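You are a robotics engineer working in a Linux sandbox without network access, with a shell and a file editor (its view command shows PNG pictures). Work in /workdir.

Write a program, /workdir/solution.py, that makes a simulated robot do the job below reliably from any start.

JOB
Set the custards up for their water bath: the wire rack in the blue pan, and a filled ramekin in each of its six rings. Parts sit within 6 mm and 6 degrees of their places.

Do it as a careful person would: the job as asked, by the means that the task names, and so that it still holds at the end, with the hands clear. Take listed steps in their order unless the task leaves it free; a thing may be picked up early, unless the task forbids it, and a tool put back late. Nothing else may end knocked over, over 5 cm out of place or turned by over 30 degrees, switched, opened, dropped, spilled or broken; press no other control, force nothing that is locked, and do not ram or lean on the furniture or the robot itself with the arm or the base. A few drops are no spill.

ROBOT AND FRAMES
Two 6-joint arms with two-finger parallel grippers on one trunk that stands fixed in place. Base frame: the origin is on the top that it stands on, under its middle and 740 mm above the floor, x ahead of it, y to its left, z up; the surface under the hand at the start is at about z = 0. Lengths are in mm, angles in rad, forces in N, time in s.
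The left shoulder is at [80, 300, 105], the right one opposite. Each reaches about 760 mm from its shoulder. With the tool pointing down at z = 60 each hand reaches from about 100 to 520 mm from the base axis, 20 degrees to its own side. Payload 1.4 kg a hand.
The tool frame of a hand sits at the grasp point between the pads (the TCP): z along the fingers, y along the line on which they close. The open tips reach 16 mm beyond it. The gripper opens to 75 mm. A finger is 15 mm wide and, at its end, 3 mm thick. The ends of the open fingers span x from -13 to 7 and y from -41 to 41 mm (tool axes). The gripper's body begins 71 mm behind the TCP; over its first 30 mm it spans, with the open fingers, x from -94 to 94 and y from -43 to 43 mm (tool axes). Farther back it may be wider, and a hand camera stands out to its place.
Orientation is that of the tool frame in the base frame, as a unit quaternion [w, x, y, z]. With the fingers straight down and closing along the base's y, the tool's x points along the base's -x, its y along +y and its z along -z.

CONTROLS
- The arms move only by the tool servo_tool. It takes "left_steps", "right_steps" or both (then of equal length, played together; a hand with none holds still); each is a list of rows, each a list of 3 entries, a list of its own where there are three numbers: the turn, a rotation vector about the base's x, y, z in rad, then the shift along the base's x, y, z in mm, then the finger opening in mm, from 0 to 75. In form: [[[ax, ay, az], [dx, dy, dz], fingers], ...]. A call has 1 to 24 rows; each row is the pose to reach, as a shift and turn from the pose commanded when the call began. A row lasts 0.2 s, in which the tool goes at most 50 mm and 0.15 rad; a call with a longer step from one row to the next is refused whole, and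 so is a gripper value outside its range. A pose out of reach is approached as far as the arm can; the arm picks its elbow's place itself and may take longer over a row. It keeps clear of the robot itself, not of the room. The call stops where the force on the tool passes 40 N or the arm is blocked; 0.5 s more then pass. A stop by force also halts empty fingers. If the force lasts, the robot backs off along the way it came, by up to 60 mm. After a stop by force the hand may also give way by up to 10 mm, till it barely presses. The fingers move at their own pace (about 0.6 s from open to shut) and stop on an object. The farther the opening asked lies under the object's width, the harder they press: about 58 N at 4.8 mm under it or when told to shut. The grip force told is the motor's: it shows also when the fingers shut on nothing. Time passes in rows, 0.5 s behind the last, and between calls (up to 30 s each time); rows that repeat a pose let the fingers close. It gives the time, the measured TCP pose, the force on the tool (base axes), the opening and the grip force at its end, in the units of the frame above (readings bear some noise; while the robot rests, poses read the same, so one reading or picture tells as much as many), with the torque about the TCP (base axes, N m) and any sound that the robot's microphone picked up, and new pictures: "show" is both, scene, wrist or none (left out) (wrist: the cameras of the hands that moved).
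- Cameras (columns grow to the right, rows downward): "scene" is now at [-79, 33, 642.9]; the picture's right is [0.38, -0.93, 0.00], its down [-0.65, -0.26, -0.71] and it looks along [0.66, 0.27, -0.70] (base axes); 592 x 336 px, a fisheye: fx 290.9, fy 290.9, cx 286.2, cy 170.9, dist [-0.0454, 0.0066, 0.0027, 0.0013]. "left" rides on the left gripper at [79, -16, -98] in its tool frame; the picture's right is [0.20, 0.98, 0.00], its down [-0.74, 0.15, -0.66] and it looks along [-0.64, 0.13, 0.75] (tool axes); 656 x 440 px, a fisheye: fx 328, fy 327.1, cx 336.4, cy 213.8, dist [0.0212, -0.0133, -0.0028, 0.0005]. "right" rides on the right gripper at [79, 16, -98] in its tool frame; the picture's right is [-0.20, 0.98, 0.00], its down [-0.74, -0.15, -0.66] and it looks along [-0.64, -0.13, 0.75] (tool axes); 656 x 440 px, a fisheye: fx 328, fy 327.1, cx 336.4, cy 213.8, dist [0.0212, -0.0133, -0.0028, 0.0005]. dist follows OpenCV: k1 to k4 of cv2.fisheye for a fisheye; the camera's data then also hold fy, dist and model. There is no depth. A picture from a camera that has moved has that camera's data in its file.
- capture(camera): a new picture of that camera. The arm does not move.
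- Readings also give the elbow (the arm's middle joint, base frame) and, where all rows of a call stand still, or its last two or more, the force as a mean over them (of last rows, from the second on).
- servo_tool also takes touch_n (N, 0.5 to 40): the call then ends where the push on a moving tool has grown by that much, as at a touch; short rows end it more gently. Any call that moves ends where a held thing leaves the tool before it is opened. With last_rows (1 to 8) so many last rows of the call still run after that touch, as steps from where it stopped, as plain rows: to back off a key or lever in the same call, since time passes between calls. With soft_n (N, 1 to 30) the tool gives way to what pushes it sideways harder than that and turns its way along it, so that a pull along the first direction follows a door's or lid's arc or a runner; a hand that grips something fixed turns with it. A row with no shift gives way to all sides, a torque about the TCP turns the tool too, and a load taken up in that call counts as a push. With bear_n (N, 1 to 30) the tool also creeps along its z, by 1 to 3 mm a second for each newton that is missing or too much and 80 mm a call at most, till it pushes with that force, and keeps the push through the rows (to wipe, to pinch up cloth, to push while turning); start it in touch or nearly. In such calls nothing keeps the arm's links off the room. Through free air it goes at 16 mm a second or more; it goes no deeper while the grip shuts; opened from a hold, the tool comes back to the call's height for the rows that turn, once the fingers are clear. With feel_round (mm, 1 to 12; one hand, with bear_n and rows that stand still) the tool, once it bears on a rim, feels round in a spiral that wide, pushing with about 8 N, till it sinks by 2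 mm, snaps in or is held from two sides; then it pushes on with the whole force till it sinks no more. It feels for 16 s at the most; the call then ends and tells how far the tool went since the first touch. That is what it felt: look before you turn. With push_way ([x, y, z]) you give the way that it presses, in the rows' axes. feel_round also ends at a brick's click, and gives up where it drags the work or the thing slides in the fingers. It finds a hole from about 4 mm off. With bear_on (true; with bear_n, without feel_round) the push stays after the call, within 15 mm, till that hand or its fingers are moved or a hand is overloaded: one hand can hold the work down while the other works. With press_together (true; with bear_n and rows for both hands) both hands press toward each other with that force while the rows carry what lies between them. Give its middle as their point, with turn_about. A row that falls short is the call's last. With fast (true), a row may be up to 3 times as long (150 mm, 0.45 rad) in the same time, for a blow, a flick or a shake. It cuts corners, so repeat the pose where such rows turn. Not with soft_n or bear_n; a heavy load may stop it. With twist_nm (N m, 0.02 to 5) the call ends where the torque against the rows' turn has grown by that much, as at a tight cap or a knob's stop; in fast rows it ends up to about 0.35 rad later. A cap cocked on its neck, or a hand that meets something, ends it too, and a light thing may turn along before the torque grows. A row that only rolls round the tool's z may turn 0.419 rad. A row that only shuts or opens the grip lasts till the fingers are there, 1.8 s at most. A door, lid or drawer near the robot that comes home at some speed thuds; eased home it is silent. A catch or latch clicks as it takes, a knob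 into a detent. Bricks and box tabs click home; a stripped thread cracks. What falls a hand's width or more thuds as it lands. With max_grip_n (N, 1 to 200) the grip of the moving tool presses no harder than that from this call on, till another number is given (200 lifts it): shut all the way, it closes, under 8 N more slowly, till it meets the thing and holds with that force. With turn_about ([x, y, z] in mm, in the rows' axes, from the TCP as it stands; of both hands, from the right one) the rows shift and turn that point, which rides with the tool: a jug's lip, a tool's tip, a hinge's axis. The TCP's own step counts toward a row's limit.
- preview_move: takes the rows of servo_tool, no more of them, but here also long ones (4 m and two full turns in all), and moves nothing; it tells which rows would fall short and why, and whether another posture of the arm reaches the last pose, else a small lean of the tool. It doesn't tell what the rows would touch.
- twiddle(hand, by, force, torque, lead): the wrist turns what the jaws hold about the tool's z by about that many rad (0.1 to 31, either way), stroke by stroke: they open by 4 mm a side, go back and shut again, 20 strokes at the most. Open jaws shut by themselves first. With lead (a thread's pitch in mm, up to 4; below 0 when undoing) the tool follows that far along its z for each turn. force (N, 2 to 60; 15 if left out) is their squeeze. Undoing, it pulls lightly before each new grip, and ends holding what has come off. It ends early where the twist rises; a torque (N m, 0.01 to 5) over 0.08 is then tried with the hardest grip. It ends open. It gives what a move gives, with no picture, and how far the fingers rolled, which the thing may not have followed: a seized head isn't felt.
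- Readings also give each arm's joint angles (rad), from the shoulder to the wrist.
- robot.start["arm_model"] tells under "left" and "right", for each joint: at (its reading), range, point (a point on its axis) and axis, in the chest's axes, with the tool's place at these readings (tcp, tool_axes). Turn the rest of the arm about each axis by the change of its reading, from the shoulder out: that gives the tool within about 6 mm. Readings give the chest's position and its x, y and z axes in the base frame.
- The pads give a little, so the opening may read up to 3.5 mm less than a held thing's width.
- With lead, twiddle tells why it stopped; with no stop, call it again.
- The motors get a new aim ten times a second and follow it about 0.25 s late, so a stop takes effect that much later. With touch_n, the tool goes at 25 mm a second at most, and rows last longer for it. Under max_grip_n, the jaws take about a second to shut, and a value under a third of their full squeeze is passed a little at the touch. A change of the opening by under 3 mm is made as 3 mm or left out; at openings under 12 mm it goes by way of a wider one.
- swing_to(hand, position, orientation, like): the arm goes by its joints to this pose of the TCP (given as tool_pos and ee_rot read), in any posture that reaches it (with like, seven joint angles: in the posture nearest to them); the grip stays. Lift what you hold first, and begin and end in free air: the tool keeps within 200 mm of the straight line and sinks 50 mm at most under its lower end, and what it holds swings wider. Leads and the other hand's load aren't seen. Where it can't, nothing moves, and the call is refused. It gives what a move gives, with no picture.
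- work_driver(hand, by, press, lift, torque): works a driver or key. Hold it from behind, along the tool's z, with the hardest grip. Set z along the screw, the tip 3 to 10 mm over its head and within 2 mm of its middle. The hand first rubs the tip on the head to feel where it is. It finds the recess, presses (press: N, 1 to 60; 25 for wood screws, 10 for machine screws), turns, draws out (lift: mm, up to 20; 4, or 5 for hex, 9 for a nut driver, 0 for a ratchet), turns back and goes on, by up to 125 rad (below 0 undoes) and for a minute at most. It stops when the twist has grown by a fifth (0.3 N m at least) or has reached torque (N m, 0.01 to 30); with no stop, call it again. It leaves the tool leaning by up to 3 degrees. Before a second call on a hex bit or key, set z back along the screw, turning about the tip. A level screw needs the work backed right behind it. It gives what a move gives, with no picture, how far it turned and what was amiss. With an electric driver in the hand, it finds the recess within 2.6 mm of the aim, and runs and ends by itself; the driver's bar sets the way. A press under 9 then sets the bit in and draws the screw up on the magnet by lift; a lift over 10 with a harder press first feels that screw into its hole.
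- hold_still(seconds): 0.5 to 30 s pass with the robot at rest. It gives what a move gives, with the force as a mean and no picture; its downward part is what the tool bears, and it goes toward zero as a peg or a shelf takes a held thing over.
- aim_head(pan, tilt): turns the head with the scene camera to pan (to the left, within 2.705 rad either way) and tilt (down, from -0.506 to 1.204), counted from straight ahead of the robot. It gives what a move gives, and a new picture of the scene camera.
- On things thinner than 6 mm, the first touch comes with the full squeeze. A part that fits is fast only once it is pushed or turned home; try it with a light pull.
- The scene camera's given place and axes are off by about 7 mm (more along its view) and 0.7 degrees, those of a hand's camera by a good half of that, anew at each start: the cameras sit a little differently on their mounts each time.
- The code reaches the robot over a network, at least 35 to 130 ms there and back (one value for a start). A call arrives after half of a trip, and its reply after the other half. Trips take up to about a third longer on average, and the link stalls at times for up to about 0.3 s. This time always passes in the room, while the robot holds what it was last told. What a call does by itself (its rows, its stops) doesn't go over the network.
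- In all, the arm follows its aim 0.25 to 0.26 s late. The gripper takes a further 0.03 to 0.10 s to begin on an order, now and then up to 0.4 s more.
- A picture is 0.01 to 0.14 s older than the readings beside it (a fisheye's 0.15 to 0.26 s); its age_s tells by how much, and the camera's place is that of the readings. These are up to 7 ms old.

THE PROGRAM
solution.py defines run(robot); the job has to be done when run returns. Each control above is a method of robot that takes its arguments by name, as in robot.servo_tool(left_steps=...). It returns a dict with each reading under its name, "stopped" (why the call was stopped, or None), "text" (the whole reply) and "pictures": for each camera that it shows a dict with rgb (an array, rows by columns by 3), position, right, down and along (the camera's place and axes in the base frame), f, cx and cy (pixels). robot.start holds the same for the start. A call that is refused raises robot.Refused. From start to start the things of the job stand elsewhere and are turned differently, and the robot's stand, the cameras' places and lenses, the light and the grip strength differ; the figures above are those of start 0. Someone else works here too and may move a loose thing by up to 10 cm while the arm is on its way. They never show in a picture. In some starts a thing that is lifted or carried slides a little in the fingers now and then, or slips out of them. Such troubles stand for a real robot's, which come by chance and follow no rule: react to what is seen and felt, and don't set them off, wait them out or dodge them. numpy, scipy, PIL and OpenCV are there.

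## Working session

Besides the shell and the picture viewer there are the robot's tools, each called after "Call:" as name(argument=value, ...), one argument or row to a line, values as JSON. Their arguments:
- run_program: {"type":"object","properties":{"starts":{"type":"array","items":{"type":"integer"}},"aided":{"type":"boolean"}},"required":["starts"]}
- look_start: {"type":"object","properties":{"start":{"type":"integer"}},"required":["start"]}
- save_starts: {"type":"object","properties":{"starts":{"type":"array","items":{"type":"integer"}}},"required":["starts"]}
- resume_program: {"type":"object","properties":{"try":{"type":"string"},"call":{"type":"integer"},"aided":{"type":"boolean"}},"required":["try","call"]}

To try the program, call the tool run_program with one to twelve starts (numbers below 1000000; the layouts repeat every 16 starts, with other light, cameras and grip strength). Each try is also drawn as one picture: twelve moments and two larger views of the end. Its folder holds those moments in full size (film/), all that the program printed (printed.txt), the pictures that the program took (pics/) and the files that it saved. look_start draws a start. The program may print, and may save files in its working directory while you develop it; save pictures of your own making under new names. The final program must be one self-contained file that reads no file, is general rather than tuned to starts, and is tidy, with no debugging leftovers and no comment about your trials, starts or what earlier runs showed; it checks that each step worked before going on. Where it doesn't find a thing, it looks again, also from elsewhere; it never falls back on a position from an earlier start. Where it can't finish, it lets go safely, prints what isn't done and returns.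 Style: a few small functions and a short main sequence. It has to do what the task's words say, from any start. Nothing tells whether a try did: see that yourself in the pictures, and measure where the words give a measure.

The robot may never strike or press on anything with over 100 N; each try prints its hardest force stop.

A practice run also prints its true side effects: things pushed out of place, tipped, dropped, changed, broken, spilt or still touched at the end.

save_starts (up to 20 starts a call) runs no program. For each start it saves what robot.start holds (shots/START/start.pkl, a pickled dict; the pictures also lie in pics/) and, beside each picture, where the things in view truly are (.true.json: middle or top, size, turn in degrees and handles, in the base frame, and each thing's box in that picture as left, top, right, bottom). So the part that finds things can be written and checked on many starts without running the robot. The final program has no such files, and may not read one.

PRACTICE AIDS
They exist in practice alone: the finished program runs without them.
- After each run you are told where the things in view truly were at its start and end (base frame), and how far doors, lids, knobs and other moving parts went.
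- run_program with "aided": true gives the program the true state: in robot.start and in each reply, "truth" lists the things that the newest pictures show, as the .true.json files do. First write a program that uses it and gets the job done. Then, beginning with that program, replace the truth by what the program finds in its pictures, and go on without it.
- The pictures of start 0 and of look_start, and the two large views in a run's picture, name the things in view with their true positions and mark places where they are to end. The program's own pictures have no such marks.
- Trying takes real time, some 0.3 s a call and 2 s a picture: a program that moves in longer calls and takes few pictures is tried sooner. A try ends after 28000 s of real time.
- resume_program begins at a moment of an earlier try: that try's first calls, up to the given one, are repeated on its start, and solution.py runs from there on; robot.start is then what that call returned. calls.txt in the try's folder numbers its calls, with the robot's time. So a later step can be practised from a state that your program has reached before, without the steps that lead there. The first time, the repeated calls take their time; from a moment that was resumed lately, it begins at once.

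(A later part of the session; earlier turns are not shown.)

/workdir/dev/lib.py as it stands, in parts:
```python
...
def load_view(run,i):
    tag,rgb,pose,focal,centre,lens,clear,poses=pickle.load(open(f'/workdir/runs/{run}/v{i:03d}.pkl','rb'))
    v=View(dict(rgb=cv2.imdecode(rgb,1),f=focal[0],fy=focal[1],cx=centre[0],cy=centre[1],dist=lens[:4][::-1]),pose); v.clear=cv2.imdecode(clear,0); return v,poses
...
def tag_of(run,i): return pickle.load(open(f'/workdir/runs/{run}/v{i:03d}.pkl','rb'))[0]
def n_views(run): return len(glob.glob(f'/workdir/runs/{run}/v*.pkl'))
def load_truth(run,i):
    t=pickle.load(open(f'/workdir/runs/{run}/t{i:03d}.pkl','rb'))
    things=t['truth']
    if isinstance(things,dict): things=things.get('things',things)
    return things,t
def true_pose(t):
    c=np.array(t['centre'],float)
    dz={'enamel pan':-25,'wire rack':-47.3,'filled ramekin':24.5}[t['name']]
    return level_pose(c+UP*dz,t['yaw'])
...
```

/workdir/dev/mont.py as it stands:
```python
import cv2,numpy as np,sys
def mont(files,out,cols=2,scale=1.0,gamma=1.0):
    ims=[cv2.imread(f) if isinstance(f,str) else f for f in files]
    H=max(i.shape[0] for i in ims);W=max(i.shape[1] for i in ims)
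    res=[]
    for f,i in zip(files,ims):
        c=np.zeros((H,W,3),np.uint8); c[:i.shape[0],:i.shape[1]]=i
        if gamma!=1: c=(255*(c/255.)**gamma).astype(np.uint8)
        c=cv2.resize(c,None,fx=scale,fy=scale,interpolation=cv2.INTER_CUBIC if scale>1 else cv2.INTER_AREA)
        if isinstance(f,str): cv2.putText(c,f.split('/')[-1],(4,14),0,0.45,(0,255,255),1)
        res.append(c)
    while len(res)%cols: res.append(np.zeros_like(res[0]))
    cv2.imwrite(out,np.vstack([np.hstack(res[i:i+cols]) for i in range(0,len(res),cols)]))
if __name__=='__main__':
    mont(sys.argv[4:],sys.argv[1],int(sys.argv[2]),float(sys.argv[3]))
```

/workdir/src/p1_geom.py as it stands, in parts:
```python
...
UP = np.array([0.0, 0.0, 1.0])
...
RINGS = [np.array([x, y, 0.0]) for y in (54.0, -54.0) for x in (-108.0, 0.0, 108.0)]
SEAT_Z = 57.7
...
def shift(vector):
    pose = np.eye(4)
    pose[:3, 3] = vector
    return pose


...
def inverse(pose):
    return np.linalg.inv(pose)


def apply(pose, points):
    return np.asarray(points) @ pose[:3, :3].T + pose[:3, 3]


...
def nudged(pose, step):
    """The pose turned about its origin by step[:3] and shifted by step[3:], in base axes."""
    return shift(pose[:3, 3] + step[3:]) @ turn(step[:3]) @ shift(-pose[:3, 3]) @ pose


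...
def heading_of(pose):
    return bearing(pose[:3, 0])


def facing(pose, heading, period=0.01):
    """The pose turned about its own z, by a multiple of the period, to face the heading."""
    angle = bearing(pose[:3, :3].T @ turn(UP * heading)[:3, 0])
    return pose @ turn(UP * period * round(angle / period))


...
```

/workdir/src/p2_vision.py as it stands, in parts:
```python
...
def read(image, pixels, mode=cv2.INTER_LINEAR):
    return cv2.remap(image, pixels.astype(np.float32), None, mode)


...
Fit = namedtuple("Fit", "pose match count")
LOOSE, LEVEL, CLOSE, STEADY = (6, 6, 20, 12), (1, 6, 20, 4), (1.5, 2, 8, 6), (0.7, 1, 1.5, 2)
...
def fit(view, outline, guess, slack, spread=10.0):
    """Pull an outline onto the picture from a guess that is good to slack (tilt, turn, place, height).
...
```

View /workdir/pics/b.png

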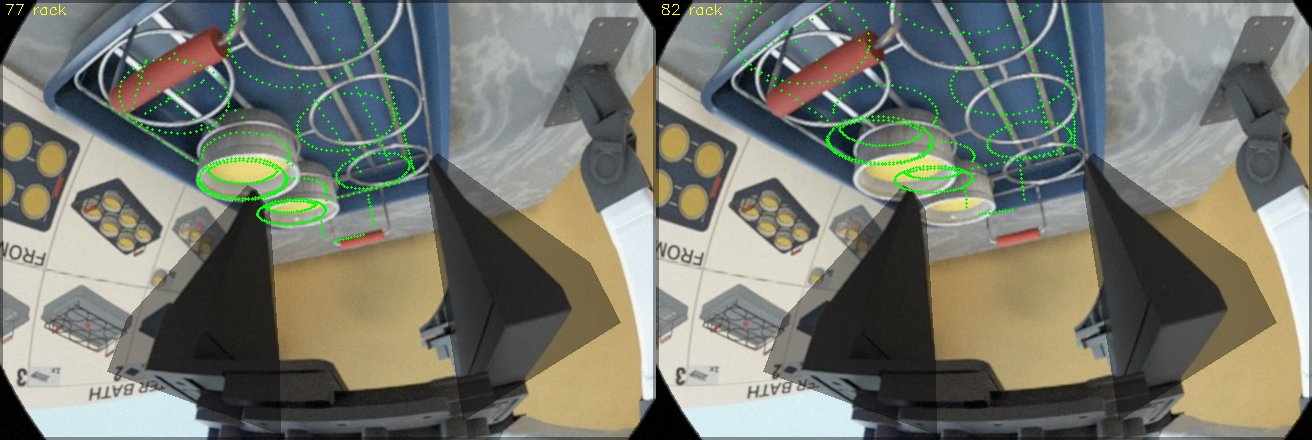

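View /workdir/pics/a.png

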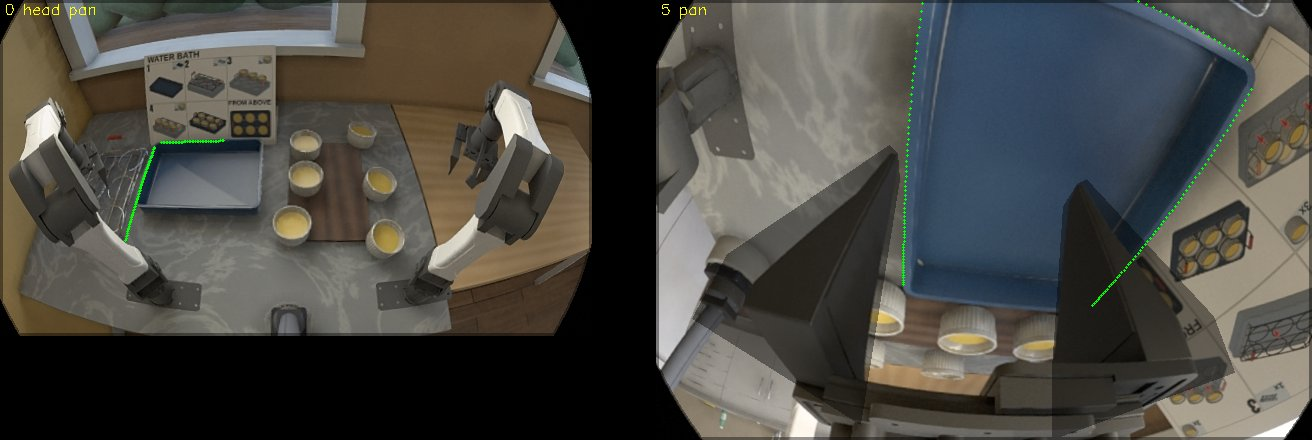

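```bash
cd /workdir && grep -nE "^(OVER|RING|SETB|FILL|RELAY|BARE)|left the tool" runs/018_start3/log.txt | cut -c1-190 | tail -52; grep -B9 "SETBACK 504" runs/018_start3/log.txt | cut -c1-140
```

```text
408:FILL 2 [139.1  10.1  48.3   0.   -0.2  75.8]
460:OVER 2.21 [-0.4 -0.2  0.1 -0.8 -0.8  0.2]
468:RING 2 0.98 162 [ 2.2  1.2 -1.5] 0.91
473:RING 3 0.38 62 [ 1.5  2.  -0.6] 0.19
476:BARE 3 0.93 39
485:RELAY right [ 232.9 -240.1   51.1    1.6   -7.2    0.1] [140.  10.  49.   0.   0.   0.]
526:FILL 3 [140.4  11.2  47.6  -0.1  -0.7  75.6]
536:SETBACK 504.2 the ramekin has been moved
542:RING 3 0.34 57 [-2.7 -1.8  4.7] 0.39
545:BARE 3 0.92 35
554:FILL 3 [187.6  76.6  53.3   5.3   0.4  -0. ]
607:OVER 1.88 [-0.2 -0.7 -0.4  1.6 -0.  -0.1]
615:RING 3 0.95 160 [ 1.   3.8 -1.3] 1.3
620:RING 4 0.24 39 [-0.1  0.3  1.3] 0.3
624:BARE 4 0.95 39
633:RELAY right [ 345.5 -243.6   51.5    0.6   -7.7    0. ] [140.  10.  49.   0.   0.   0.]
673:FILL 4 [140.1  10.5  48.   -0.1  -0.5  75.5]
725:OVER 0.29 [-0.1 -0.4  0.1  0.1  0.9 -1.7]
733:RING 4 0.96 163 [ 0.7  1.8 -1.6] 1.11
738:RING 5 0.3 48 [-1.5 -0.   3.8] 0.07
743:BARE 5 0.91 39
752:RELAY right [ 522.6 -224.2   52.8    0.5   -0.6    0. ] [140.  10.  49.   0.   0.   0.]
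769:    . r t 705.5 n 8 at [ 510.  -221.   124.3] miss [-0.9 -0.8 -0.1  1.4  1.6 -4.8] F [1.3, 0.8, 0.7] w 0.0 stopped in row 5 (right hand): the held thing left the tool; the commanded pose
770:SETBACK 684.7 stopped in row 5 (right hand): the held thing left the tool; the commanded pose is now the measured one
776:RING 5 0.41 66 [-8.3  1.3  4.7] 0.52
780:BARE 5 0.88 37
790:RELAY right [ 518.2 -260.3   51.6    1.1   -7.4    0.1] [140.  10.  49.   0.   0.   0.]
829:FILL 5 [139.4  10.4  48.1  -0.1  -0.9  75.5]
847:    . l t 787.9 n 8 at [142.8  12.  130. ] miss [-0.6 -0.2  0.2 -0.  -1.3  0.2] F [0.5, -0.8, -0.1] w 0.0 stopped in row 7 (left hand): the held thing left the tool; the commanded pose i
848:SETBACK 787.9 stopped in row 7 (left hand): the held thing left the tool; the commanded pose is now the measured one
854:RING 5 0.44 72 [-1.8 -2.1  5.1] 0.49
858:BARE 5 0.95 36
867:FILL 5 [202.8  49.8  53.    5.3   0.5   0. ]
887:    . l t 821.1 n 8 at [201.3  45.8 127.9] miss [-0.6 -0.4  0.   0.6 -2.7 -2.2] F [-0.1, -2.0, -1.4] w 0.0 stopped in row 7 (left hand): the held thing left the tool; the commanded pose 
888:SETBACK 821.1 stopped in row 7 (left hand): the held thing left the tool; the commanded pose is now the measured one
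894:RING 5 0.31 49 [ 0.8  2.6 -1.9] 0.24
898:BARE 5 0.89 40
907:FILL 5 [194.3 100.   53.4   5.    0.5   0. ]
957:OVER 0.45 [-0.  -0.   0.1 -0.1  0.1 -1.5]
965:RING 5 0.99 166 [ 1.1  2.  -3.2] 1.06
970:RING 0 0.96 161 [-0.4  1.6 -1.2] 1.28
975:RING 1 0.97 160 [ 2.2  4.3 -2.3] 1.24
981:FILL 1 [422.1 218.1  65.8   1.3   1.8   0.2]
1037:OVER 0.74 [-0.  -0.6  0.1  0.7 -0.1 -1.3]
1045:RING 1 0.97 164 [-0.2  2.9 -1.8] 1.46
1050:RING 2 0.92 147 [ 2.3  2.7 -3.1] 0.75
1055:FILL 2 [424.9 111.   65.3  -0.1   1.4  -0. ]
1110:OVER 0.66 [-0.2 -0.4  0.1  0.6 -0.  -1.3]
1118:RING 2 0.86 139 [ 0.3  3.2 -2.6] 0.67
1123:RING 3 0.96 154 [ 1.1  3.6 -1.2] 1.31
1128:RING 4 0.96 164 [ 0.6  2.3 -1.9] 1.23
1133:RING 5 1.0 165 [ 1.1  2.1 -3.1] 1.26
    . l t 499.5 n 19 at [133.4  41.  149.4] miss [-0.4  0.1  0.3  1.1  1.  -0.5] F [3.0, -3.8, 3.9] w 21.8  
   cup? 0.99 121 [143.5  15.1  49.6   0.5  -0.2  -0. ]
  snap 118 cups
   pinch -1 12 12.0 0.0
    . l t 502.4 n 4 at [132.7  42.1 149.5] miss [ 0.4  0.1 -0.1 -0.7  1.1 -0. ] F [-0.2, 2.7, -0.9] w 27.8  
    . l t 504.2 n 6 at [102.7   5.4  97.7] miss [-0.1 -0.1  0.2  0.7 -1.2  1.9] F [0.9, -5.4, 2.8] w 27.8  
   search ramekin 0.1 13 -> 0.97 127
  snap 119 ramekin
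ramekin 0.97 127 [171.4  55.2  49.8  -0.3   0.5 -73.7] d [-0.7 -0.8 -0.  27.9 40.1  0.2]
SETBACK 504.2 the ramekin has been moved
```

```bash
cd /workdir && sed -n '756,769p;836,847p;876,887p' runs/018_start3/log.txt | grep -v snap | cut -c1-130; echo; sed -n '917,932p' runs/018_start3/log.txt | grep -v snap | cut -c1-130; grep -iE "thud|sound|heard" runs/018_start3/log.txt | cut -c130-400; ls runs/018_start3 | grep -v "^[vt][0-9]"; tail -3 runs/018_start3/calls.txt
```

```text
   pinch -1 12 12.0 -0.03
    . r t 694.6 n 4 at [ 471.1 -233.2  151.3] miss [ 0.1  0.  -0.1  0.1 -0.5 -0. ] F [-0.5, -0.3, -0.5] w 28.1  
    . r t 696.4 n 6 at [ 511.7 -261.7  101.4] miss [-0.4 -0.2 -0.2 -1.7  2.4  2.3] F [-7.5, 0.4, -2.0] w 28.1  
ramekin 0.94 118 [ 508.4 -222.1   53.6    1.1    0.9    9.8] d [ 0.2 -0.5  0.  -0.2  0.3  1.1]
    . r t 698.5 n 7 at [ 513.5 -265.3   58.9] miss [ 0.   0.8  0.2  1.4 -0.8 -5.3] F [4.0, 1.1, 0.9] w 28.1  
ramekin 0.95 100 [ 508.9 -220.9   54.2    1.     0.9    9.8] d [ 0.1 -0.1  0.   0.5  1.2  0.6]
    . r t 700.0 n 4 at [ 511.8 -263.6   61.8] miss [ 0.1  0.1  0.3 -0.8 -0.3  1.1] F [11.8, 1.0, 2.1] w 28.1  
    . r t 701.5 n 4 at [ 512.5 -262.7   62.3] miss [ 0.6 -0.2 -0.2  0.7  1.   0.6] F [1.7, 0.6, 2.6] w 3.4  
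    . r t 703.3 n 6 at [ 506.2 -225.    70.4] miss [-0.9  0.9 -0.1 -2.3 -2.5 -6.5] F [-4.2, 0.5, -4.7] w 3.1  
ramekin 0.99 98 [ 505.9 -225.3   67.7    2.2    4.7    9.8] d [-2.7 -0.3  0.2 -0.3 -0.3 -2.7]
    . r t 705.5 n 8 at [ 510.  -221.   124.3] miss [-0.9 -0.8 -0.1  1.4  1.6 -4.8] F [1.3, 0.8, 0.7] w 0.0 stopped in row 5 (right
    . l t 778.5 n 7 at [181.1  28.5  95.9] miss [ 0.2 -0.5  0.1 -2.1 -0.5  0.3] F [-1.1, 0.0, 0.9] w 27.6  
ramekin 0.98 123 [143.3  14.   49.8   0.4  -0.  -73.9] d [-0.  -0.2 -0.   0.6  0.6 -0.4]
    . l t 780.5 n 7 at [183.   28.7  60. ] miss [-0.2  0.2 -0.2 -0.1 -0.7  0.5] F [0.1, -0.4, 1.2] w 27.6  
ramekin 0.92 98 [142.9  13.8  50.    0.4   0.2 -73.9] d [-0.3  0.   0.  -0.4 -0.2  0.2]
    . l t 782.0 n 4 at [182.7  29.4  54.9] miss [-0.   0.1 -0.2 -0.   0.2 -0.7] F [0.2, 0.2, 0.8] w 27.6  
    . l t 783.5 n 4 at [181.8  29.   55. ] miss [-0.1  0.3 -0.1 -0.9 -0.4  0.1] F [0.1, -1.5, 2.1] w 3.8  
    . l t 785.5 n 7 at [143.9  17.5  65.6] miss [ 1.4  0.1  0.3  1.2  4.2 -9.7] F [0.3, 1.5, -3.7] w 3.6  
ramekin 0.92 91 [143.5  18.1  63.9  -0.9  -2.4 -73.7] d [ 0.9 -1.5 -0.1 -0.4  0.6 -1.7]
    . l t 787.9 n 8 at [142.8  12.  130. ] miss [-0.6 -0.2  0.2 -0.  -1.3  0.2] F [0.5, -0.8, -0.1] w 0.0 stopped in row 7 (left h
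    . l t 812.5 n 11 at [219.5  86.9  93.4] miss [ 0.4 -0.  -0.5 -0.3 -0.3 -1.1] F [1.3, -2.0, 1.1] w 28.1  
ramekin 0.98 123 [201.3  48.6  49.1   0.6   0.4 -30.8] d [-0.3 -0.3  0.   0.8  0.   0.2]
    . l t 814.3 n 6 at [221.   87.9  59.6] miss [-0.3 -0.2  0.2  1.2  0.8  1.1] F [0.0, -0.3, 0.9] w 28.1  
ramekin 0.99 107 [200.4  49.   48.7   0.5   0.4 -30.8] d [ 0.  -0.2  0.  -0.9  0.4 -0.4]
    . l t 815.8 n 4 at [219.   87.7  55.2] miss [-0.1  0.2  0.1  0.1  0.2  1. ] F [0.8, 1.0, 0.2] w 28.1  
    . l t 817.4 n 4 at [218.4  86.9  54.6] miss [-0.2  0.1 -0.1 -0.6 -0.8 -0.6] F [2.0, -0.8, 2.1] w 4.5  
    . l t 819.3 n 7 at [198.4  53.2  66.8] miss [ 1.6  0.6  0.  -2.   4.4 -6.7] F [-0.8, 0.6, -3.0] w 4.3  
ramekin 0.98 96 [197.9  53.7  65.5   0.9  -3.1 -30.8] d [ 1.8 -0.6 -0.1 -0.6  0.4 -1.3]
    . l t 821.1 n 8 at [201.3  45.8 127.9] miss [-0.6 -0.4  0.   0.6 -2.7 -2.2] F [-0.1, -2.0, -1.4] w 0.0 stopped in row 7 (left 

ramekin 1.0 124 [192.5  99.6  47.7   0.6   0.2 -26.5] d [-0.3 -0.3  0.   0.2 -0.4 -0.1]
    . l t 845.2 n 7 at [209.6 138.5  58.1] miss [-0.1 -0.4  0.1  1.4 -0.9  0.9] F [-0.2, 0.5, 1.0] w 28.1  
ramekin 0.97 106 [192.2  99.2  47.9   0.4   0.4 -26.5] d [-0.2 -0.2  0.  -0.3 -0.4  0.2]
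    . l t 846.7 n 4 at [208.2 138.8  52.7] miss [ 0.  -0.2  0.2  0.3 -0.1 -0.6] F [0.1, -0.7, 0.7] w 28.1  
    . l t 848.2 n 4 at [207.3 138.3  52.9] miss [-0.3  0.4 -0.1 -0.9 -0.4  0.1] F [-0.4, 1.4, 1.2] w 3.6  
    . l t 850.2 n 7 at [189.5 105.5  65.1] miss [ 1.7  0.8  0.1 -2.7  5.3 -7.3] F [0.2, -0.4, -4.0] w 3.4  
ramekin 0.97 96 [189.1 106.   64.    1.1  -3.5 -26.5] d [ 1.6 -0.6 -0.1 -0.4  0.5 -1.1]
    . l t 852.5 n 8 at [193.1 100.8 129.3] miss [ 0.6 -0.2  0.2  0.7  0.8 -0.3] F [-2.4, 0.4, -6.1] w 3.4  
    . l t 855.6 n 13 at [206.4  80.9 160.6] miss [-0.9  0.5  0.1  3.1 -1.8  1.8] F [-1.8, 2.2, -3.8] w 3.4  
ramekin 0.89 88 [206.3  80.7 160.4   0.3   0.8 -56.4] d [ 0.2 -0.3  0.  -0.  -0.1 -0.2]
    . l t 857.9 n 8 at [268.  145.2 158.2] miss [-0.1  0.  -0.5 -1.8 -1.9  0.2] F [-0.7, -0.7, -2.0] w 3.4  
calls.txt
film
film.png
log.txt
pics
printed.txt
solution.py
628 988.8 s servo_tool
629 988.9 s capture
630 992.5 s servo_tool
```

```bash
cd /workdir && export OMP_NUM_THREADS=1 && cat > dev/t36.py <<'E'
exec(open('/workdir/dev/lib.py').read())
note=lambda *a:None
np.set_printoptions(precision=1)
res={}
for run in sys.argv[1:]:
    for i in range(n_views(run)-1):
        if tag_of(run,i)=='ramekin' and tag_of(run,i+1)=='rack':
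            v,(C,)=load_view(run,i); v,(R,)=load_view(run,i+1); th,t=load_truth(run,i)
            if C[2,3]>115: continue
            Rt=facing([true_pose(x) for x in th if x['name']=='wire rack'][0],heading_of(R),180)
            cups=[true_pose(x) for x in th if x['name']=='filled ramekin']
            ct=min([x for x in th if x['name']=='filled ramekin'],key=lambda x:np.linalg.norm(true_pose(x)[:3,3]-C[:3,3]))
            seats=[shift(r+UP*SEAT_Z) for r in RINGS]
            full=[s for s in seats if any(np.linalg.norm((inverse(Rt)@c)[:3,3]-s[:3,3])<8 for c in cups)]
            true=apply(inverse(Rt),np.array(ct['centre'],float))
            g=nudged(R,np.r_[0.3,-0.3,0.3,1.5,-1.5,1])
            for k,o in (('run',None),('nominal',partial(bath_outline,full)),('wires',partial(wires_in_sight,full))):
                f=Fit(R,1,0) if o is None else max((fit(v,o,g,CLOSE,s) for s in (3,10)),key=merit)
                res.setdefault((k,len(full)>2),[]).append(np.r_[apply(inverse(f.pose)@C,-UP*24.5)-true,f.match*10,f.count])
for k,r in sorted(res.items()):
    r=np.array(r); print(k,len(r),'mean',r.mean(0),'sd',r.std(0)[:3],'max',np.abs(r).max(0)[:3],'min',r.min(0)[3:])
E
python3 dev/t36.py 018_start0 018_start3 018_start5 > /tmp/a & python3 dev/t36.py 018_start6 018_start7 017_start1; wait; cat /tmp/a
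```

```text
('nominal', False) 18 mean [  0.   -0.1   0.2   9.2 240. ] sd [0.5 0.7 0.6] max [1.  2.1 1.5] min [  8.7 158. ]
('nominal', True) 20 mean [ -0.4  -0.6  -0.4   8.9 474.2] sd [0.8 0.9 0.5] max [2.4 2.9 1.3] min [  8.5 377.3]
('run', False) 18 mean [ 0.1 -0.1  0.5 10.   0. ] sd [0.5 0.5 0.5] max [0.8 1.3 1.5] min [10.  0.]
('run', True) 20 mean [-0.4 -0.6  0.2 10.   0. ] sd [0.8 0.7 1.1] max [1.7 2.  3.3] min [10.  0.]
('wires', False) 18 mean [ -0.    0.    0.5   9.  147.4] sd [0.5 0.5 0.5] max [1.1 1.3 1.6] min [ 8.5 60. ]
('wires', True) 20 mean [ -0.3  -0.3   0.1   8.9 150.2] sd [0.6 0.4 0.4] max [1.3 1.  1.1] min [ 7.3 89. ]
('nominal', False) 18 mean [  0.5  -0.2   0.3   8.7 250.2] sd [1.1 0.8 0.8] max [2.8 2.1 2.9] min [  7.5 165.4]
('nominal', True) 26 mean [  1.2  -0.6  -0.6   8.8 475.6] sd [2.7 2.  1.6] max [14. 10.  7.] min [  8.2 278.1]
('run', False) 18 mean [ 0.4  0.1  0.1 10.   0. ] sd [0.7 0.6 0.5] max [1.4 1.2 1.5] min [10.  0.]
('run', True) 26 mean [ 1.4 -0.3 -0.8 10.   0. ] sd [2.6 2.2 2.2] max [13.7 10.1  9.4] min [10.  0.]
('wires', False) 18 mean [  0.3  -0.    0.4   9.  159.8] sd [0.6 0.6 0.5] max [1.4 1.2 1.7] min [ 8.6 57.9]
('wires', True) 26 mean [  0.9  -1.    0.2   9.1 156.6] sd [2.7 2.1 1.1] max [14.   9.9  4.7] min [ 8.5 72.1]
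```

```bash
cd /workdir && wc -l src/*.py && cat src/p1_geom.py && cat dev/ed.py && cat dev/build.py
```

```text
  126 src/p1_geom.py
  394 src/p2_vision.py
  170 src/p3_arm.py
  472 src/p4_task.py
 1162 total
"""Set the wire rack in the blue pan, then a filled ramekin in each of its six rings.

The head camera tells roughly where things are. Every grasp and every setting down is
steered by the hand's camera, which fits outline models of the things to its pictures.
Lengths are in mm, angles in degrees unless named otherwise; poses are 4 x 4 matrices.
"""
from collections import namedtuple
from functools import partial
from itertools import product

import cv2
import numpy as np
from scipy.optimize import least_squares
from scipy.spatial.transform import Rotation

UP = np.array([0.0, 0.0, 1.0])

# Ramekin: the origin is in the middle of its rim.
RIM_R, BEAD_R, CUP_H, TAPER = 44.2, 2.0, 49.0, 5.0
FOOT_R, FOOT_DEPTH, CUSTARD_R, CUSTARD_DEPTH = 40.7, 44.3, 35.9, 16.5
# Rack and pan: the origin is under the middle, x runs along the long side.
RING_R, RING_Z, BAR_Z, HANDLE_X, HANDLE_Z = 44.75, 28.3, 8.7, 156.0, 88.0
RINGS = [np.array([x, y, 0.0]) for y in (54.0, -54.0) for x in (-108.0, 0.0, 108.0)]
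SEAT_Z = 57.7
PAN_X, PAN_Y, PAN_H, PAN_FLANGE, PAN_FLOOR = 172.0, 117.0, 50.0, 7.0, 3.5


# ---------------------------------------------------------------- geometry

def unit(v):
    return v / (np.linalg.norm(v, axis=-1, keepdims=True) + 1e-12)


def turn(vector):
    """Pose that turns by a rotation vector given in degrees."""
    pose = np.eye(4)
    pose[:3, :3] = cv2.Rodrigues(np.radians(np.asarray(vector, float)))[0]
    return pose


def shift(vector):
    pose = np.eye(4)
    pose[:3, 3] = vector
    return pose


def frame(position, axes):
    pose = shift(position)
    pose[:3, :3] = Rotation.from_matrix(np.transpose(axes)).as_matrix()
    return pose


def inverse(pose):
    return np.linalg.inv(pose)


def apply(pose, points):
    return np.asarray(points) @ pose[:3, :3].T + pose[:3, 3]


def rotation_of(pose):
    return Rotation.from_matrix(pose[:3, :3]).as_rotvec(degrees=True)


def nudged(pose, step):
    """The pose turned about its origin by step[:3] and shifted by step[3:], in base axes."""
    return shift(pose[:3, 3] + step[3:]) @ turn(step[:3]) @ shift(-pose[:3, 3]) @ pose


def step_between(start, end):
    return np.r_[rotation_of(end @ inverse(start)), end[:3, 3] - start[:3, 3]]


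def level_pose(position, yaw=0.0):
    return shift(position) @ turn(UP * yaw)


def bearing(vector):
    return np.degrees(np.arctan2(vector[1], vector[0]))


def heading_of(pose):
    return bearing(pose[:3, 0])


def facing(pose, heading, period=0.01):
    """The pose turned about its own z, by a multiple of the period, to face the heading."""
    angle = bearing(pose[:3, :3].T @ turn(UP * heading)[:3, 0])
    return pose @ turn(UP * period * round(angle / period))


def levelled(pose, height):
    return level_pose([*pose[:2, 3], height], heading_of(pose))


def tilt_of(pose):
    return np.degrees(np.arccos(np.clip(pose[2, 2], -1, 1)))


def gap(a, b):
    """Distance between two poses seen from above."""
    return np.linalg.norm(a[:2, 3] - b[:2, 3])


def box_distance(x, y, half_x, half_y):
    return np.maximum(np.abs(x) - half_x, np.abs(y) - half_y)


def polyline(corners, spacing):
    """Points along a line through the corners, and its direction at each."""
    points, along = [], []
    for a, b in zip(np.array(corners[:-1], float), np.array(corners[1:], float)):
        n = max(1, round(np.linalg.norm(b - a) / spacing))
        points.append(a + np.outer((np.arange(n) + 0.5) / n, b - a))
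        along.append(np.tile(unit(b - a), (n, 1)))
    return np.vstack(points), np.vstack(along)


def circle(radius, centre, n=48):
    a = np.arange(n) * 2 * np.pi / n
    return radius * np.c_[np.cos(a), np.sin(a), 0 * a] + centre, np.c_[-np.sin(a), np.cos(a), 0 * a]


def joined(curves):
    return tuple(np.vstack(part) for part in zip(*curves))

class Ed:
    def __init__(self,f): self.f='/workdir/src/'+f; self.s=open(self.f).read()
    def swap(self,start,end,new):
        a=self.s.index(start); b=self.s.index(end,a); self.s=self.s[:a]+new+self.s[b:]; return self
    def rep(self,a,b):
        assert self.s.count(a)==1,(a,self.s.count(a)); self.s=self.s.replace(a,b); return self
    def __enter__(self): return self
    def __exit__(self,t,*a):
        if t is None: open(self.f,'w').write(self.s)
import sys,glob,re
src=''.join(open(f).read() for f in sorted(glob.glob('/workdir/src/p*.py')))
if sys.argv[1:]==['final']:
    src=''.join(l for l in src.splitlines(True) if not l.rstrip().endswith('# dev'))
else:
    src+=open('/workdir/dev/tail.py').read()+''.join(open(f).read() for f in sys.argv[1:])
open('/workdir/solution.py','w').write(src); compile(src,'solution.py','exec'); print(len(src.splitlines()),'lines')
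```

```bash
cd /workdir && cat src/p2_vision.py
```

```text
class Trouble(Exception):
    """A step did not work out."""


# ---------------------------------------------------------------- pictures

class View:
    """A fisheye picture, the pose of its camera, and a mask of the pixels worth reading."""

    def __init__(self, picture, pose=None):
        self.pose = stated_pose(picture) if pose is None else pose
        self.focal = np.array([picture["f"], picture.get("fy", picture["f"])])
        self.centre = np.array([picture["cx"], picture["cy"]])
        self.lens = np.r_[np.asarray(picture.get("dist", np.zeros(4)))[::-1], 1.0]
        self.rgb = picture["rgb"]
        self.tone = np.log(self.rgb.astype(np.float32) + 12)
        red, green, blue = cv2.split(self.tone)
        self.bright = (red + green + blue) / 3
        self.creamy = 1.6 * green - blue
        self.blue = blue - red
        lit = cv2.blur(self.rgb.max(axis=2), (5, 5)) > 6
        self.clear = cv2.erode(lit.astype(np.uint8), np.ones((7, 7)), borderValue=0)

    @property
    def eye(self):
        return self.pose[:3, 3]

    def pixels(self, points):
        p = (np.asarray(points) - self.eye) @ self.pose[:3, :3]
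        radius = np.hypot(p[..., 0], p[..., 1]) + 1e-9
        angle = np.arctan2(radius, p[..., 2])
        scale = angle * np.polyval(self.lens, np.minimum(angle, 1.5) ** 2) / radius
        return self.centre + self.focal * p[..., :2] * scale[..., None]

    def hide(self, points):
        """Mask out what lies behind the convex hull of these points."""
        hull = cv2.convexHull(np.round(self.pixels(points)).astype(np.int32))
        cv2.fillConvexPoly(self.clear, hull, 0)


def stated_pose(picture):
    return frame(picture["position"], [picture["right"], picture["down"], picture["along"]])


def read(image, pixels, mode=cv2.INTER_LINEAR):
    return cv2.remap(image, pixels.astype(np.float32), None, mode)


# A probe tells, from the picture's values beside a line, how well an edge or a wire runs there.

def wire_probe(view, at, width):
    left, right = at(view.tone, -width / 2 - 1.3), at(view.tone, width / 2 + 1.3)
    cores = [at(view.tone, width * k) for k in (-0.3, 0, 0.3)]
    apart = [np.mean([np.linalg.norm(c - side, axis=2) for c in cores], axis=0) for side in (left, right)]
    return (np.minimum(*apart) - 0.3 * np.linalg.norm(left - right, axis=2)) / 0.2


def rim_probe(view, at, width):
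    core = at(view.bright, 0)
    rises = [core - at(view.bright, side * (width / 2 + 1)) for side in (-1, 1)]
    return (np.minimum(*rises) + 0.5 * np.minimum(np.maximum(*rises), 0.3)) / 0.2


def fall(at, image):
    """Drop of the image's value from the inner to the outer side of the line."""
    return at(image, -1.5) + at(image, -0.7) - at(image, 0.7) - at(image, 1.5)


def custard_probe(view, at, width):
    return fall(at, view.creamy) / 0.4


def enamel_probe(view, at, width):
    blue = np.maximum(view.blue, np.percentile(at(view.blue, -3 * width), 60) - 0.55)
    onward = np.clip(at(blue, 2.5) - at(blue, width + 3), 0, 0.3)
    return fall(at, blue) / 0.25 * (1 - onward / 0.5)


def china_probe(view, at, width):
    change = fall(at, view.tone)
    return np.linalg.norm(change, axis=2) * np.where(change.sum(axis=2) > 0, 1, 0.6) / 0.6


def finger_probe(view, at, width):
    change = fall(at, view.tone)
    return np.linalg.norm(change, axis=2) * np.where(change.sum(axis=2) < 0, 1, 0.5) / 0.8


# ---------------------------------------------------------------- outlines of the things

# Points of an outline, directions along it, directions to its outer side, probe and width.
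Part = namedtuple("Part", "points along outward probe width")


def part(curve, probe, width=0.0, keep=slice(None)):
    points, along = curve[0][keep], curve[1][keep]
    return Part(points, along, np.cross(along, UP), probe, width)


def sight_line(points, eye, z):
    """Where the lines from the points to the eye pass the height z."""
    return points + (eye - points) * (z - points[:, 2:]) / (eye[2] - points[:, 2:])


def rack_outline(eye):
    wires = [circle(RING_R, ring + UP * RING_Z) for ring in RINGS]
    bars = []
    for s in (-1, 1):
        wires.append(polyline([(-146, s * 102, RING_Z), (146, s * 102, RING_Z)], 8))
        wires.append(polyline([(s * HANDLE_X, -92, RING_Z), (s * HANDLE_X, 92, RING_Z)], 8))
        for t in (-1, 1):
            wires.append(polyline([(s * HANDLE_X, t * 35, z) for z in (RING_Z + 5, HANDLE_Z - 8)], 5))
            bars.append(polyline([(x, s * 54 + t * 20, BAR_Z) for x in (-140, 140)], 12))
    grips = [polyline([(s * HANDLE_X, y, HANDLE_Z) for y in (-22, 22)], 4) for s in (-1, 1)]
    return [part(joined(wires), wire_probe, 2.8), part(joined(bars), wire_probe, 5.5),
            part(joined(grips), wire_probe, 13.0)]


def pan_outline(eye):
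    """The sides of the pan that have a clear silhouette: the flange's, or the foot's where that shows beyond it."""
    parts = []
    for x, y, z in ((PAN_X, PAN_Y, PAN_H - 0.5), (PAN_X - 5, PAN_Y - 5, 1)):
        sides = [((x, 16 - y), (x, y - 16)), ((x - 16, y), (16 - x, y)),
                 ((-x, y - 16), (-x, 16 - y)), ((16 - x, -y), (x - 16, -y))]
        points, along = joined([polyline([(*a, z), (*b, z)], 5) for a, b in sides])
        beyond = ((eye - points) * np.cross(along, UP)).sum(axis=1) / (eye[2] - z)
        clear = (-1.6 < beyond) & (beyond < 0.12) if z > 1 else beyond > 0.45
        parts.append(part((points, along), enamel_probe, PAN_FLANGE, clear))
    return parts


def ramekin_outline(eye, in_ring=False):
    """The custard's border and the ramekin's silhouette; from afar or in a ring, the rim stands in for that."""
    def radius_at(points, z):
        return np.linalg.norm(sight_line(points, eye, z)[:, :2], axis=1)

    bead, along = circle(RIM_R - BEAD_R, -UP * BEAD_R, 72)
    across = BEAD_R * unit(np.cross(along, eye - bead))
    front = ((eye - bead) * (np.cross(along, UP) - UP * np.radians(TAPER))).sum(axis=1)
    custard = circle(CUSTARD_R, -UP * CUSTARD_DEPTH, 72)
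    parts = [part(custard, custard_probe, keep=radius_at(custard[0], -BEAD_R) < RIM_R - 2 * BEAD_R - 1),
             part((bead - across, along), custard_probe, keep=radius_at(bead - across, -CUSTARD_DEPTH) < CUSTARD_R - 1)]
    rim = part((bead + across / 4, along), rim_probe, 3.4)
    if np.linalg.norm(eye) > 330:
        return parts + [rim]
    foot = part(circle(FOOT_R, -UP * FOOT_DEPTH, 72), china_probe, keep=front > 8)
    return parts + [part((bead + across, along), china_probe, keep=front < 0), rim if in_ring else foot]


def behind_ramekin(points, eye, cup, margin):
    hidden = np.zeros(len(points), bool)
    for depth in (0, 15, 30, 45):
        centre = cup[:3, 3] - UP * depth
        off_axis = np.linalg.norm(sight_line(points, eye, centre[2]) - centre, axis=1)
        hidden |= (off_axis < RIM_R + margin - depth / 8) & (points[:, 2] < centre[2])
    return hidden


def wires_in_sight(cups, eye):
    """What the pan's wall and the ramekins at these poses leave in sight of the rack."""
    parts = []
    for piece in rack_outline(eye):
        x, y, _ = sight_line(piece.points, eye, PAN_H - PAN_FLOOR).T
        seen = (box_distance(x, y, PAN_X - PAN_FLANGE, PAN_Y - PAN_FLANGE) < -2) | (piece.points[:, 2] > PAN_H)
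        for cup in cups:
            seen &= ~behind_ramekin(piece.points, eye, cup, 1.5)
        parts.append(part(piece, piece.probe, piece.width, seen))
    return parts


def bath_outline(cups, eye):
    parts = wires_in_sight(cups, eye)
    for cup in cups:
        for piece in ramekin_outline(apply(inverse(cup), eye), in_ring=True):
            parts.append(part((apply(cup, piece.points), piece.along @ cup[:3, :3].T), piece.probe, piece.width))
    return parts


def empty_ring_outline(ring, cups, eye):
    """The wires in sight that a ramekin in this ring would hide."""
    seat = shift(RINGS[ring] + UP * SEAT_Z)
    return [part(piece, piece.probe, piece.width, behind_ramekin(piece.points, eye, seat, -3))
            for piece in wires_in_sight(cups, eye)]


FINGER_BACK = [(7.0, 2.5, 16), (8.2, 6.8, -12.2), (8.5, 18.1, -40)]
FINGER_FACE = [(7.0, 0, 16), (-5.1, 0, 16), (-24.3, 0, -10), (-45.6, 0, -42)]


def finger_points(corners, side, opening):
    return (np.array(corners) + [0, opening / 2, 0]) * [1, side, 1]


def finger_outline(opening):
    """The edges of both fingers that the hand's camera sees against the room, in the tool frame."""
    parts = []
    for side in (-1, 1):
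        for corners, outward in ((FINGER_BACK, side), (FINGER_FACE, -side)):
            points, along = polyline(finger_points(corners, side, opening), 3)
            parts.append(Part(points, along, np.tile([0, outward, 0], (len(points), 1)), finger_probe, 0.0))
    return parts


def hide_fingers(view, tool, opening):
    root = [(14, 32, -52), (14, 32, -72), (14, -2, -72), (-48, -2, -72), (9, 4, 18), (-7, -1, 18)]
    for side in (-1, 1):
        view.hide(apply(tool, finger_points(FINGER_BACK + FINGER_FACE + root, side, opening)))


def hide_ramekin(view, pose):
    view.hide(apply(pose, np.vstack([circle(RIM_R + 2, UP)[0], circle(FOOT_R + 1, -UP * CUP_H)[0]])))


def hide_rack(view, pose):
    for piece in rack_outline(view.eye):
        starts, ends = (apply(pose, piece.points + way * piece.along) for way in (-6, 6))
        widths = piece.width * view.focal[0] / np.linalg.norm(starts - view.eye, axis=1)
        for start, end, width in zip(view.pixels(starts), view.pixels(ends), widths):
            cv2.line(view.clear, np.int32(start), np.int32(end), 0, int(width) + 5)


# ---------------------------------------------------------------- fitting outlines to pictures

Fit = namedtuple("Fit", "pose match count")
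LOOSE, LEVEL, CLOSE, STEADY = (6, 6, 20, 12), (1, 6, 20, 4), (1.5, 2, 8, 6), (0.7, 1, 1.5, 2)
AFAR, FLAT, FIXED = (5, 5, 20, 6), (0.1, 3, 10, 0.3), (0.1, 0.1, 0.1, 0.1)


def in_sight(view, pose, outline):
    """The parts of the outline, each cut down to the points that the picture can show."""
    parts = []
    for piece in outline(apply(inverse(pose), view.eye)):
        if len(piece.points):
            seen = read(view.clear, view.pixels(apply(pose, piece.points))[None], cv2.INTER_NEAREST)[0] > 0
            parts.append(Part(*(values[seen] for values in piece[:3]), piece.probe, piece.width))
    return [piece for piece in parts if len(piece.points)]


def find_edges(view, pose, piece, spread):
    """For each point of the piece: where the picture shows it, the normal there, and a weight."""
    points = apply(pose, piece.points)
    pixels = view.pixels(points)
    along = unit(view.pixels(apply(pose, piece.points + piece.along)) - pixels)
    normal = along[:, ::-1] * [1, -1]
    outer = view.pixels(apply(pose, piece.points + piece.outward)) - pixels
    normal *= np.where((normal * outer).sum(axis=1) < 0, -1, 1)[:, None]
    width = piece.width * view.focal[0] / np.linalg.norm(points - view.eye, axis=1)[:, None]
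    offsets = np.linspace(-2, 2, 41) * max(spread, 2)

    def at(image, aside):
        line = pixels[:, None] + (offsets + aside)[..., None] * normal[:, None]
        return sum(read(image, line + k * along[:, None]) for k in (-1.5, 0, 1.5)) / 3

    answer = piece.probe(view, at, width)
    best = np.argmax(answer * np.exp(-0.5 * (offsets / max(spread, 2)) ** 2), axis=1)
    found = pixels + offsets[best, None] * normal
    weight = np.clip(answer[np.arange(len(best)), best] - 0.25, 0, 1) * read(view.clear, found[None], cv2.INTER_NEAREST)[0]
    return piece.points, found, normal, weight


def fit(view, outline, guess, slack, spread=10.0):
    """Pull an outline onto the picture from a guess that is good to slack (tilt, turn, place, height).

    Gives the pose, the share of the visible outline that the picture bears out, and its count of points.
    """
    pose, stiffness = guess, np.diag(np.repeat(2 / np.array(slack), [2, 1, 2, 1]))
    for reach in np.r_[np.geomspace(spread * view.focal[0] / np.linalg.norm(guess[:3, 3] - view.eye), 2, 6), 2]:
        pieces = in_sight(view, pose, outline)
        if not pieces:
            return Fit(guess, 0.0, 0)
        points, found, normal, weight = map(np.concatenate, zip(*[find_edges(view, pose, p, reach) for p in pieces]))

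        def misses(candidate):
            return ((view.pixels(apply(candidate, points)) - found) * normal).sum(axis=1)

        slope = np.array([misses(nudged(pose, 0.01 * e)) - misses(pose) for e in np.eye(6)]).T / 0.01
        for _ in range(5):
            miss = misses(pose)
            trust = np.sqrt(weight / (1 + (3 * miss / reach) ** 2))
            rows = np.vstack([slope * trust[:, None], stiffness])
            wanted = -np.r_[miss * trust, stiffness @ step_between(guess, pose)]
            pose = nudged(pose, np.linalg.lstsq(rows, wanted, rcond=None)[0])
    good = np.minimum(2 * weight, 1) * (np.abs(misses(pose)) < 1.5)
    return Fit(pose, good.sum() / max(len(good), 1), good.sum())


def merit(found):
    return found.count * found.match ** 2


def best_fit(view, outline, guesses, slack, spread=10.0):
    return max((fit(view, outline, guess, slack, spread) for guess in guesses), key=merit, default=Fit(np.eye(4), 0.0, 0))


# ---------------------------------------------------------------- searching pictures

def wire_distance(x, y):
    rings = [np.abs(np.hypot(x - ring[0], y - ring[1]) - RING_R) for ring in RINGS]
    return np.min(rings + [np.abs(box_distance(x, y, HANDLE_X, 102))], axis=0)


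def thin_lines(view):
    plain = np.log(cv2.medianBlur(view.rgb, 15).astype(np.float32) + 12)
    return np.minimum(np.linalg.norm(view.tone - plain, axis=2), 0.3)


def blue_patches(view):
    return np.maximum(view.blue, np.percentile(view.blue[view.clear > 0], 50))


def creamy_patches(view):
    return np.maximum(view.creamy, np.percentile(view.creamy[view.clear > 0], 70))


# Seen from above at the height level, a thing's shade is higher where shape(x, y) is below zero
# than in a band around that. size bounds it; yaws are the turns to try; a turn by period leaves it alike.
Thing = namedtuple("Thing", "name outline shade shape band level size yaws period may_tilt")
PAN = Thing("pan", pan_outline, blue_patches,
            lambda x, y: np.abs(box_distance(x, y, PAN_X, PAN_Y) + 15) - 15, 25, 45, 235, range(-180, 0, 6), 180, False)
RACK = Thing("rack", rack_outline, thin_lines,
             lambda x, y: wire_distance(x, y) - 4, 8, RING_Z, 200, range(-90, 90, 3), 180, True)
RAMEKIN = Thing("ramekin", ramekin_outline, creamy_patches,
                lambda x, y: np.hypot(x, y) - 30, 20, -CUSTARD_DEPTH, 54, [0], 0.01, True)


def candidates(view, thing, centre, radius, count):
    """The level poses within radius of the centre that look most like the thing."""
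    cell = 3.0
    span, reach = (np.arange(-(r // cell), r // cell + 1) * cell for r in (radius + thing.size, thing.size))
    x, y = np.meshgrid(span, span)
    ground = centre + np.dstack([x, y, np.full_like(x, thing.level)])
    pixels = view.pixels(ground)
    valid = np.float32(read(view.clear, pixels, cv2.INTER_NEAREST) * (unit(view.eye - ground)[..., 2] > 0.25))
    shade = read(thing.shade(view), pixels) * valid

    def mean_under(mask):
        kernel = np.float32(mask / mask.sum())
        cover = cv2.filter2D(valid, -1, kernel)
        return cv2.filter2D(shade, -1, kernel) / np.maximum(cover, 0.01), np.maximum(cover, 0)

    scores = []
    for yaw in thing.yaws:
        local = np.dstack(np.meshgrid(reach, reach)) @ turn(UP * yaw)[:2, :2]
        distance = thing.shape(local[..., 0], local[..., 1])
        inner, inner_cover = mean_under(distance < 0)
        outer, outer_cover = mean_under((distance >= 0) & (distance < thing.band))
        scores.append((inner - outer) * np.sqrt(np.minimum(inner_cover, outer_cover)))
    score, yaws, poses = np.array(scores) * (np.hypot(x, y) < radius), np.array(thing.yaws), []
    while len(poses) < count and score.max() > 0:
        k, i, j = np.unravel_index(np.argmax(score), score.shape)
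        poses.append(level_pose(centre + [x[i, j], y[i, j], 0], yaws[k]))
        score[np.abs(yaws - yaws[k]) < 15] *= np.hypot(x - x[i, j], y - y[i, j]) > 45
    return poses


def leanings(pose):
    return [nudged(pose, np.r_[x, y, 0, 0, 0, 0]) for x, y in ((0, 0), (11, 0), (-11, 0), (0, 11), (0, -11))]


def around_guess(pose, distance):
    return [shift([x, y, 0]) @ pose for x, y in product((0, -distance, distance), repeat=2)]


def locate(view, thing, guess, radius=40, slack=CLOSE):
    """The pose of a thing last known at the guess; if it is not there, it is sought within the radius."""
    found = max((fit(view, thing.outline, guess, slack, spread) for spread in (3, 10)), key=merit)
    if found.match < 0.8:
        near = [facing(pose, heading_of(guess), thing.period) for pose in candidates(view, thing, guess[:3, 3], radius, 5)]
        if thing.may_tilt:
            other = best_fit(view, thing.outline, near + leanings(guess), LOOSE)
        else:
            other = best_fit(view, thing.outline, near, LEVEL)
        note("   search", thing.name, found.match, int(found.count), "->", other.match, int(other.count))  # dev
        if other.match > found.match + 0.1 and other.count > found.count:
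            found = other
    snap(thing.name, view, [(thing.outline, found.pose)]); note(thing.name, found.match, int(found.count), p6(found.pose), "d", step_between(guess, found.pose))  # dev
    if found.match < 0.6 or found.count < 35:
        raise Trouble(f"cannot see the {thing.name}")
    return facing(found.pose, heading_of(guess), thing.period)


def ramekins_in(view, centre, radius, tries, slack):
    """The poses of the ramekins that the picture shows within the radius of the centre."""
    cups = []
    for guess in candidates(view, RAMEKIN, np.r_[centre[:2], CUP_H + 5], radius, tries):
        found = fit(view, ramekin_outline, guess, slack)
        if 0.25 < found.match < 0.9:
            found = best_fit(view, ramekin_outline, leanings(guess) + around_guess(guess, 9)[1:], slack)
        if found.match > 0.78 and found.count > 55 and all(gap(found.pose, cup) > 60 for cup in cups):
            cups.append(found.pose)
        if found.match > 0.66: note("   cup?", found.match, int(found.count), p6(found.pose))  # dev
    snap("cups", view, [(ramekin_outline, cup) for cup in cups])  # dev
    return cups
```

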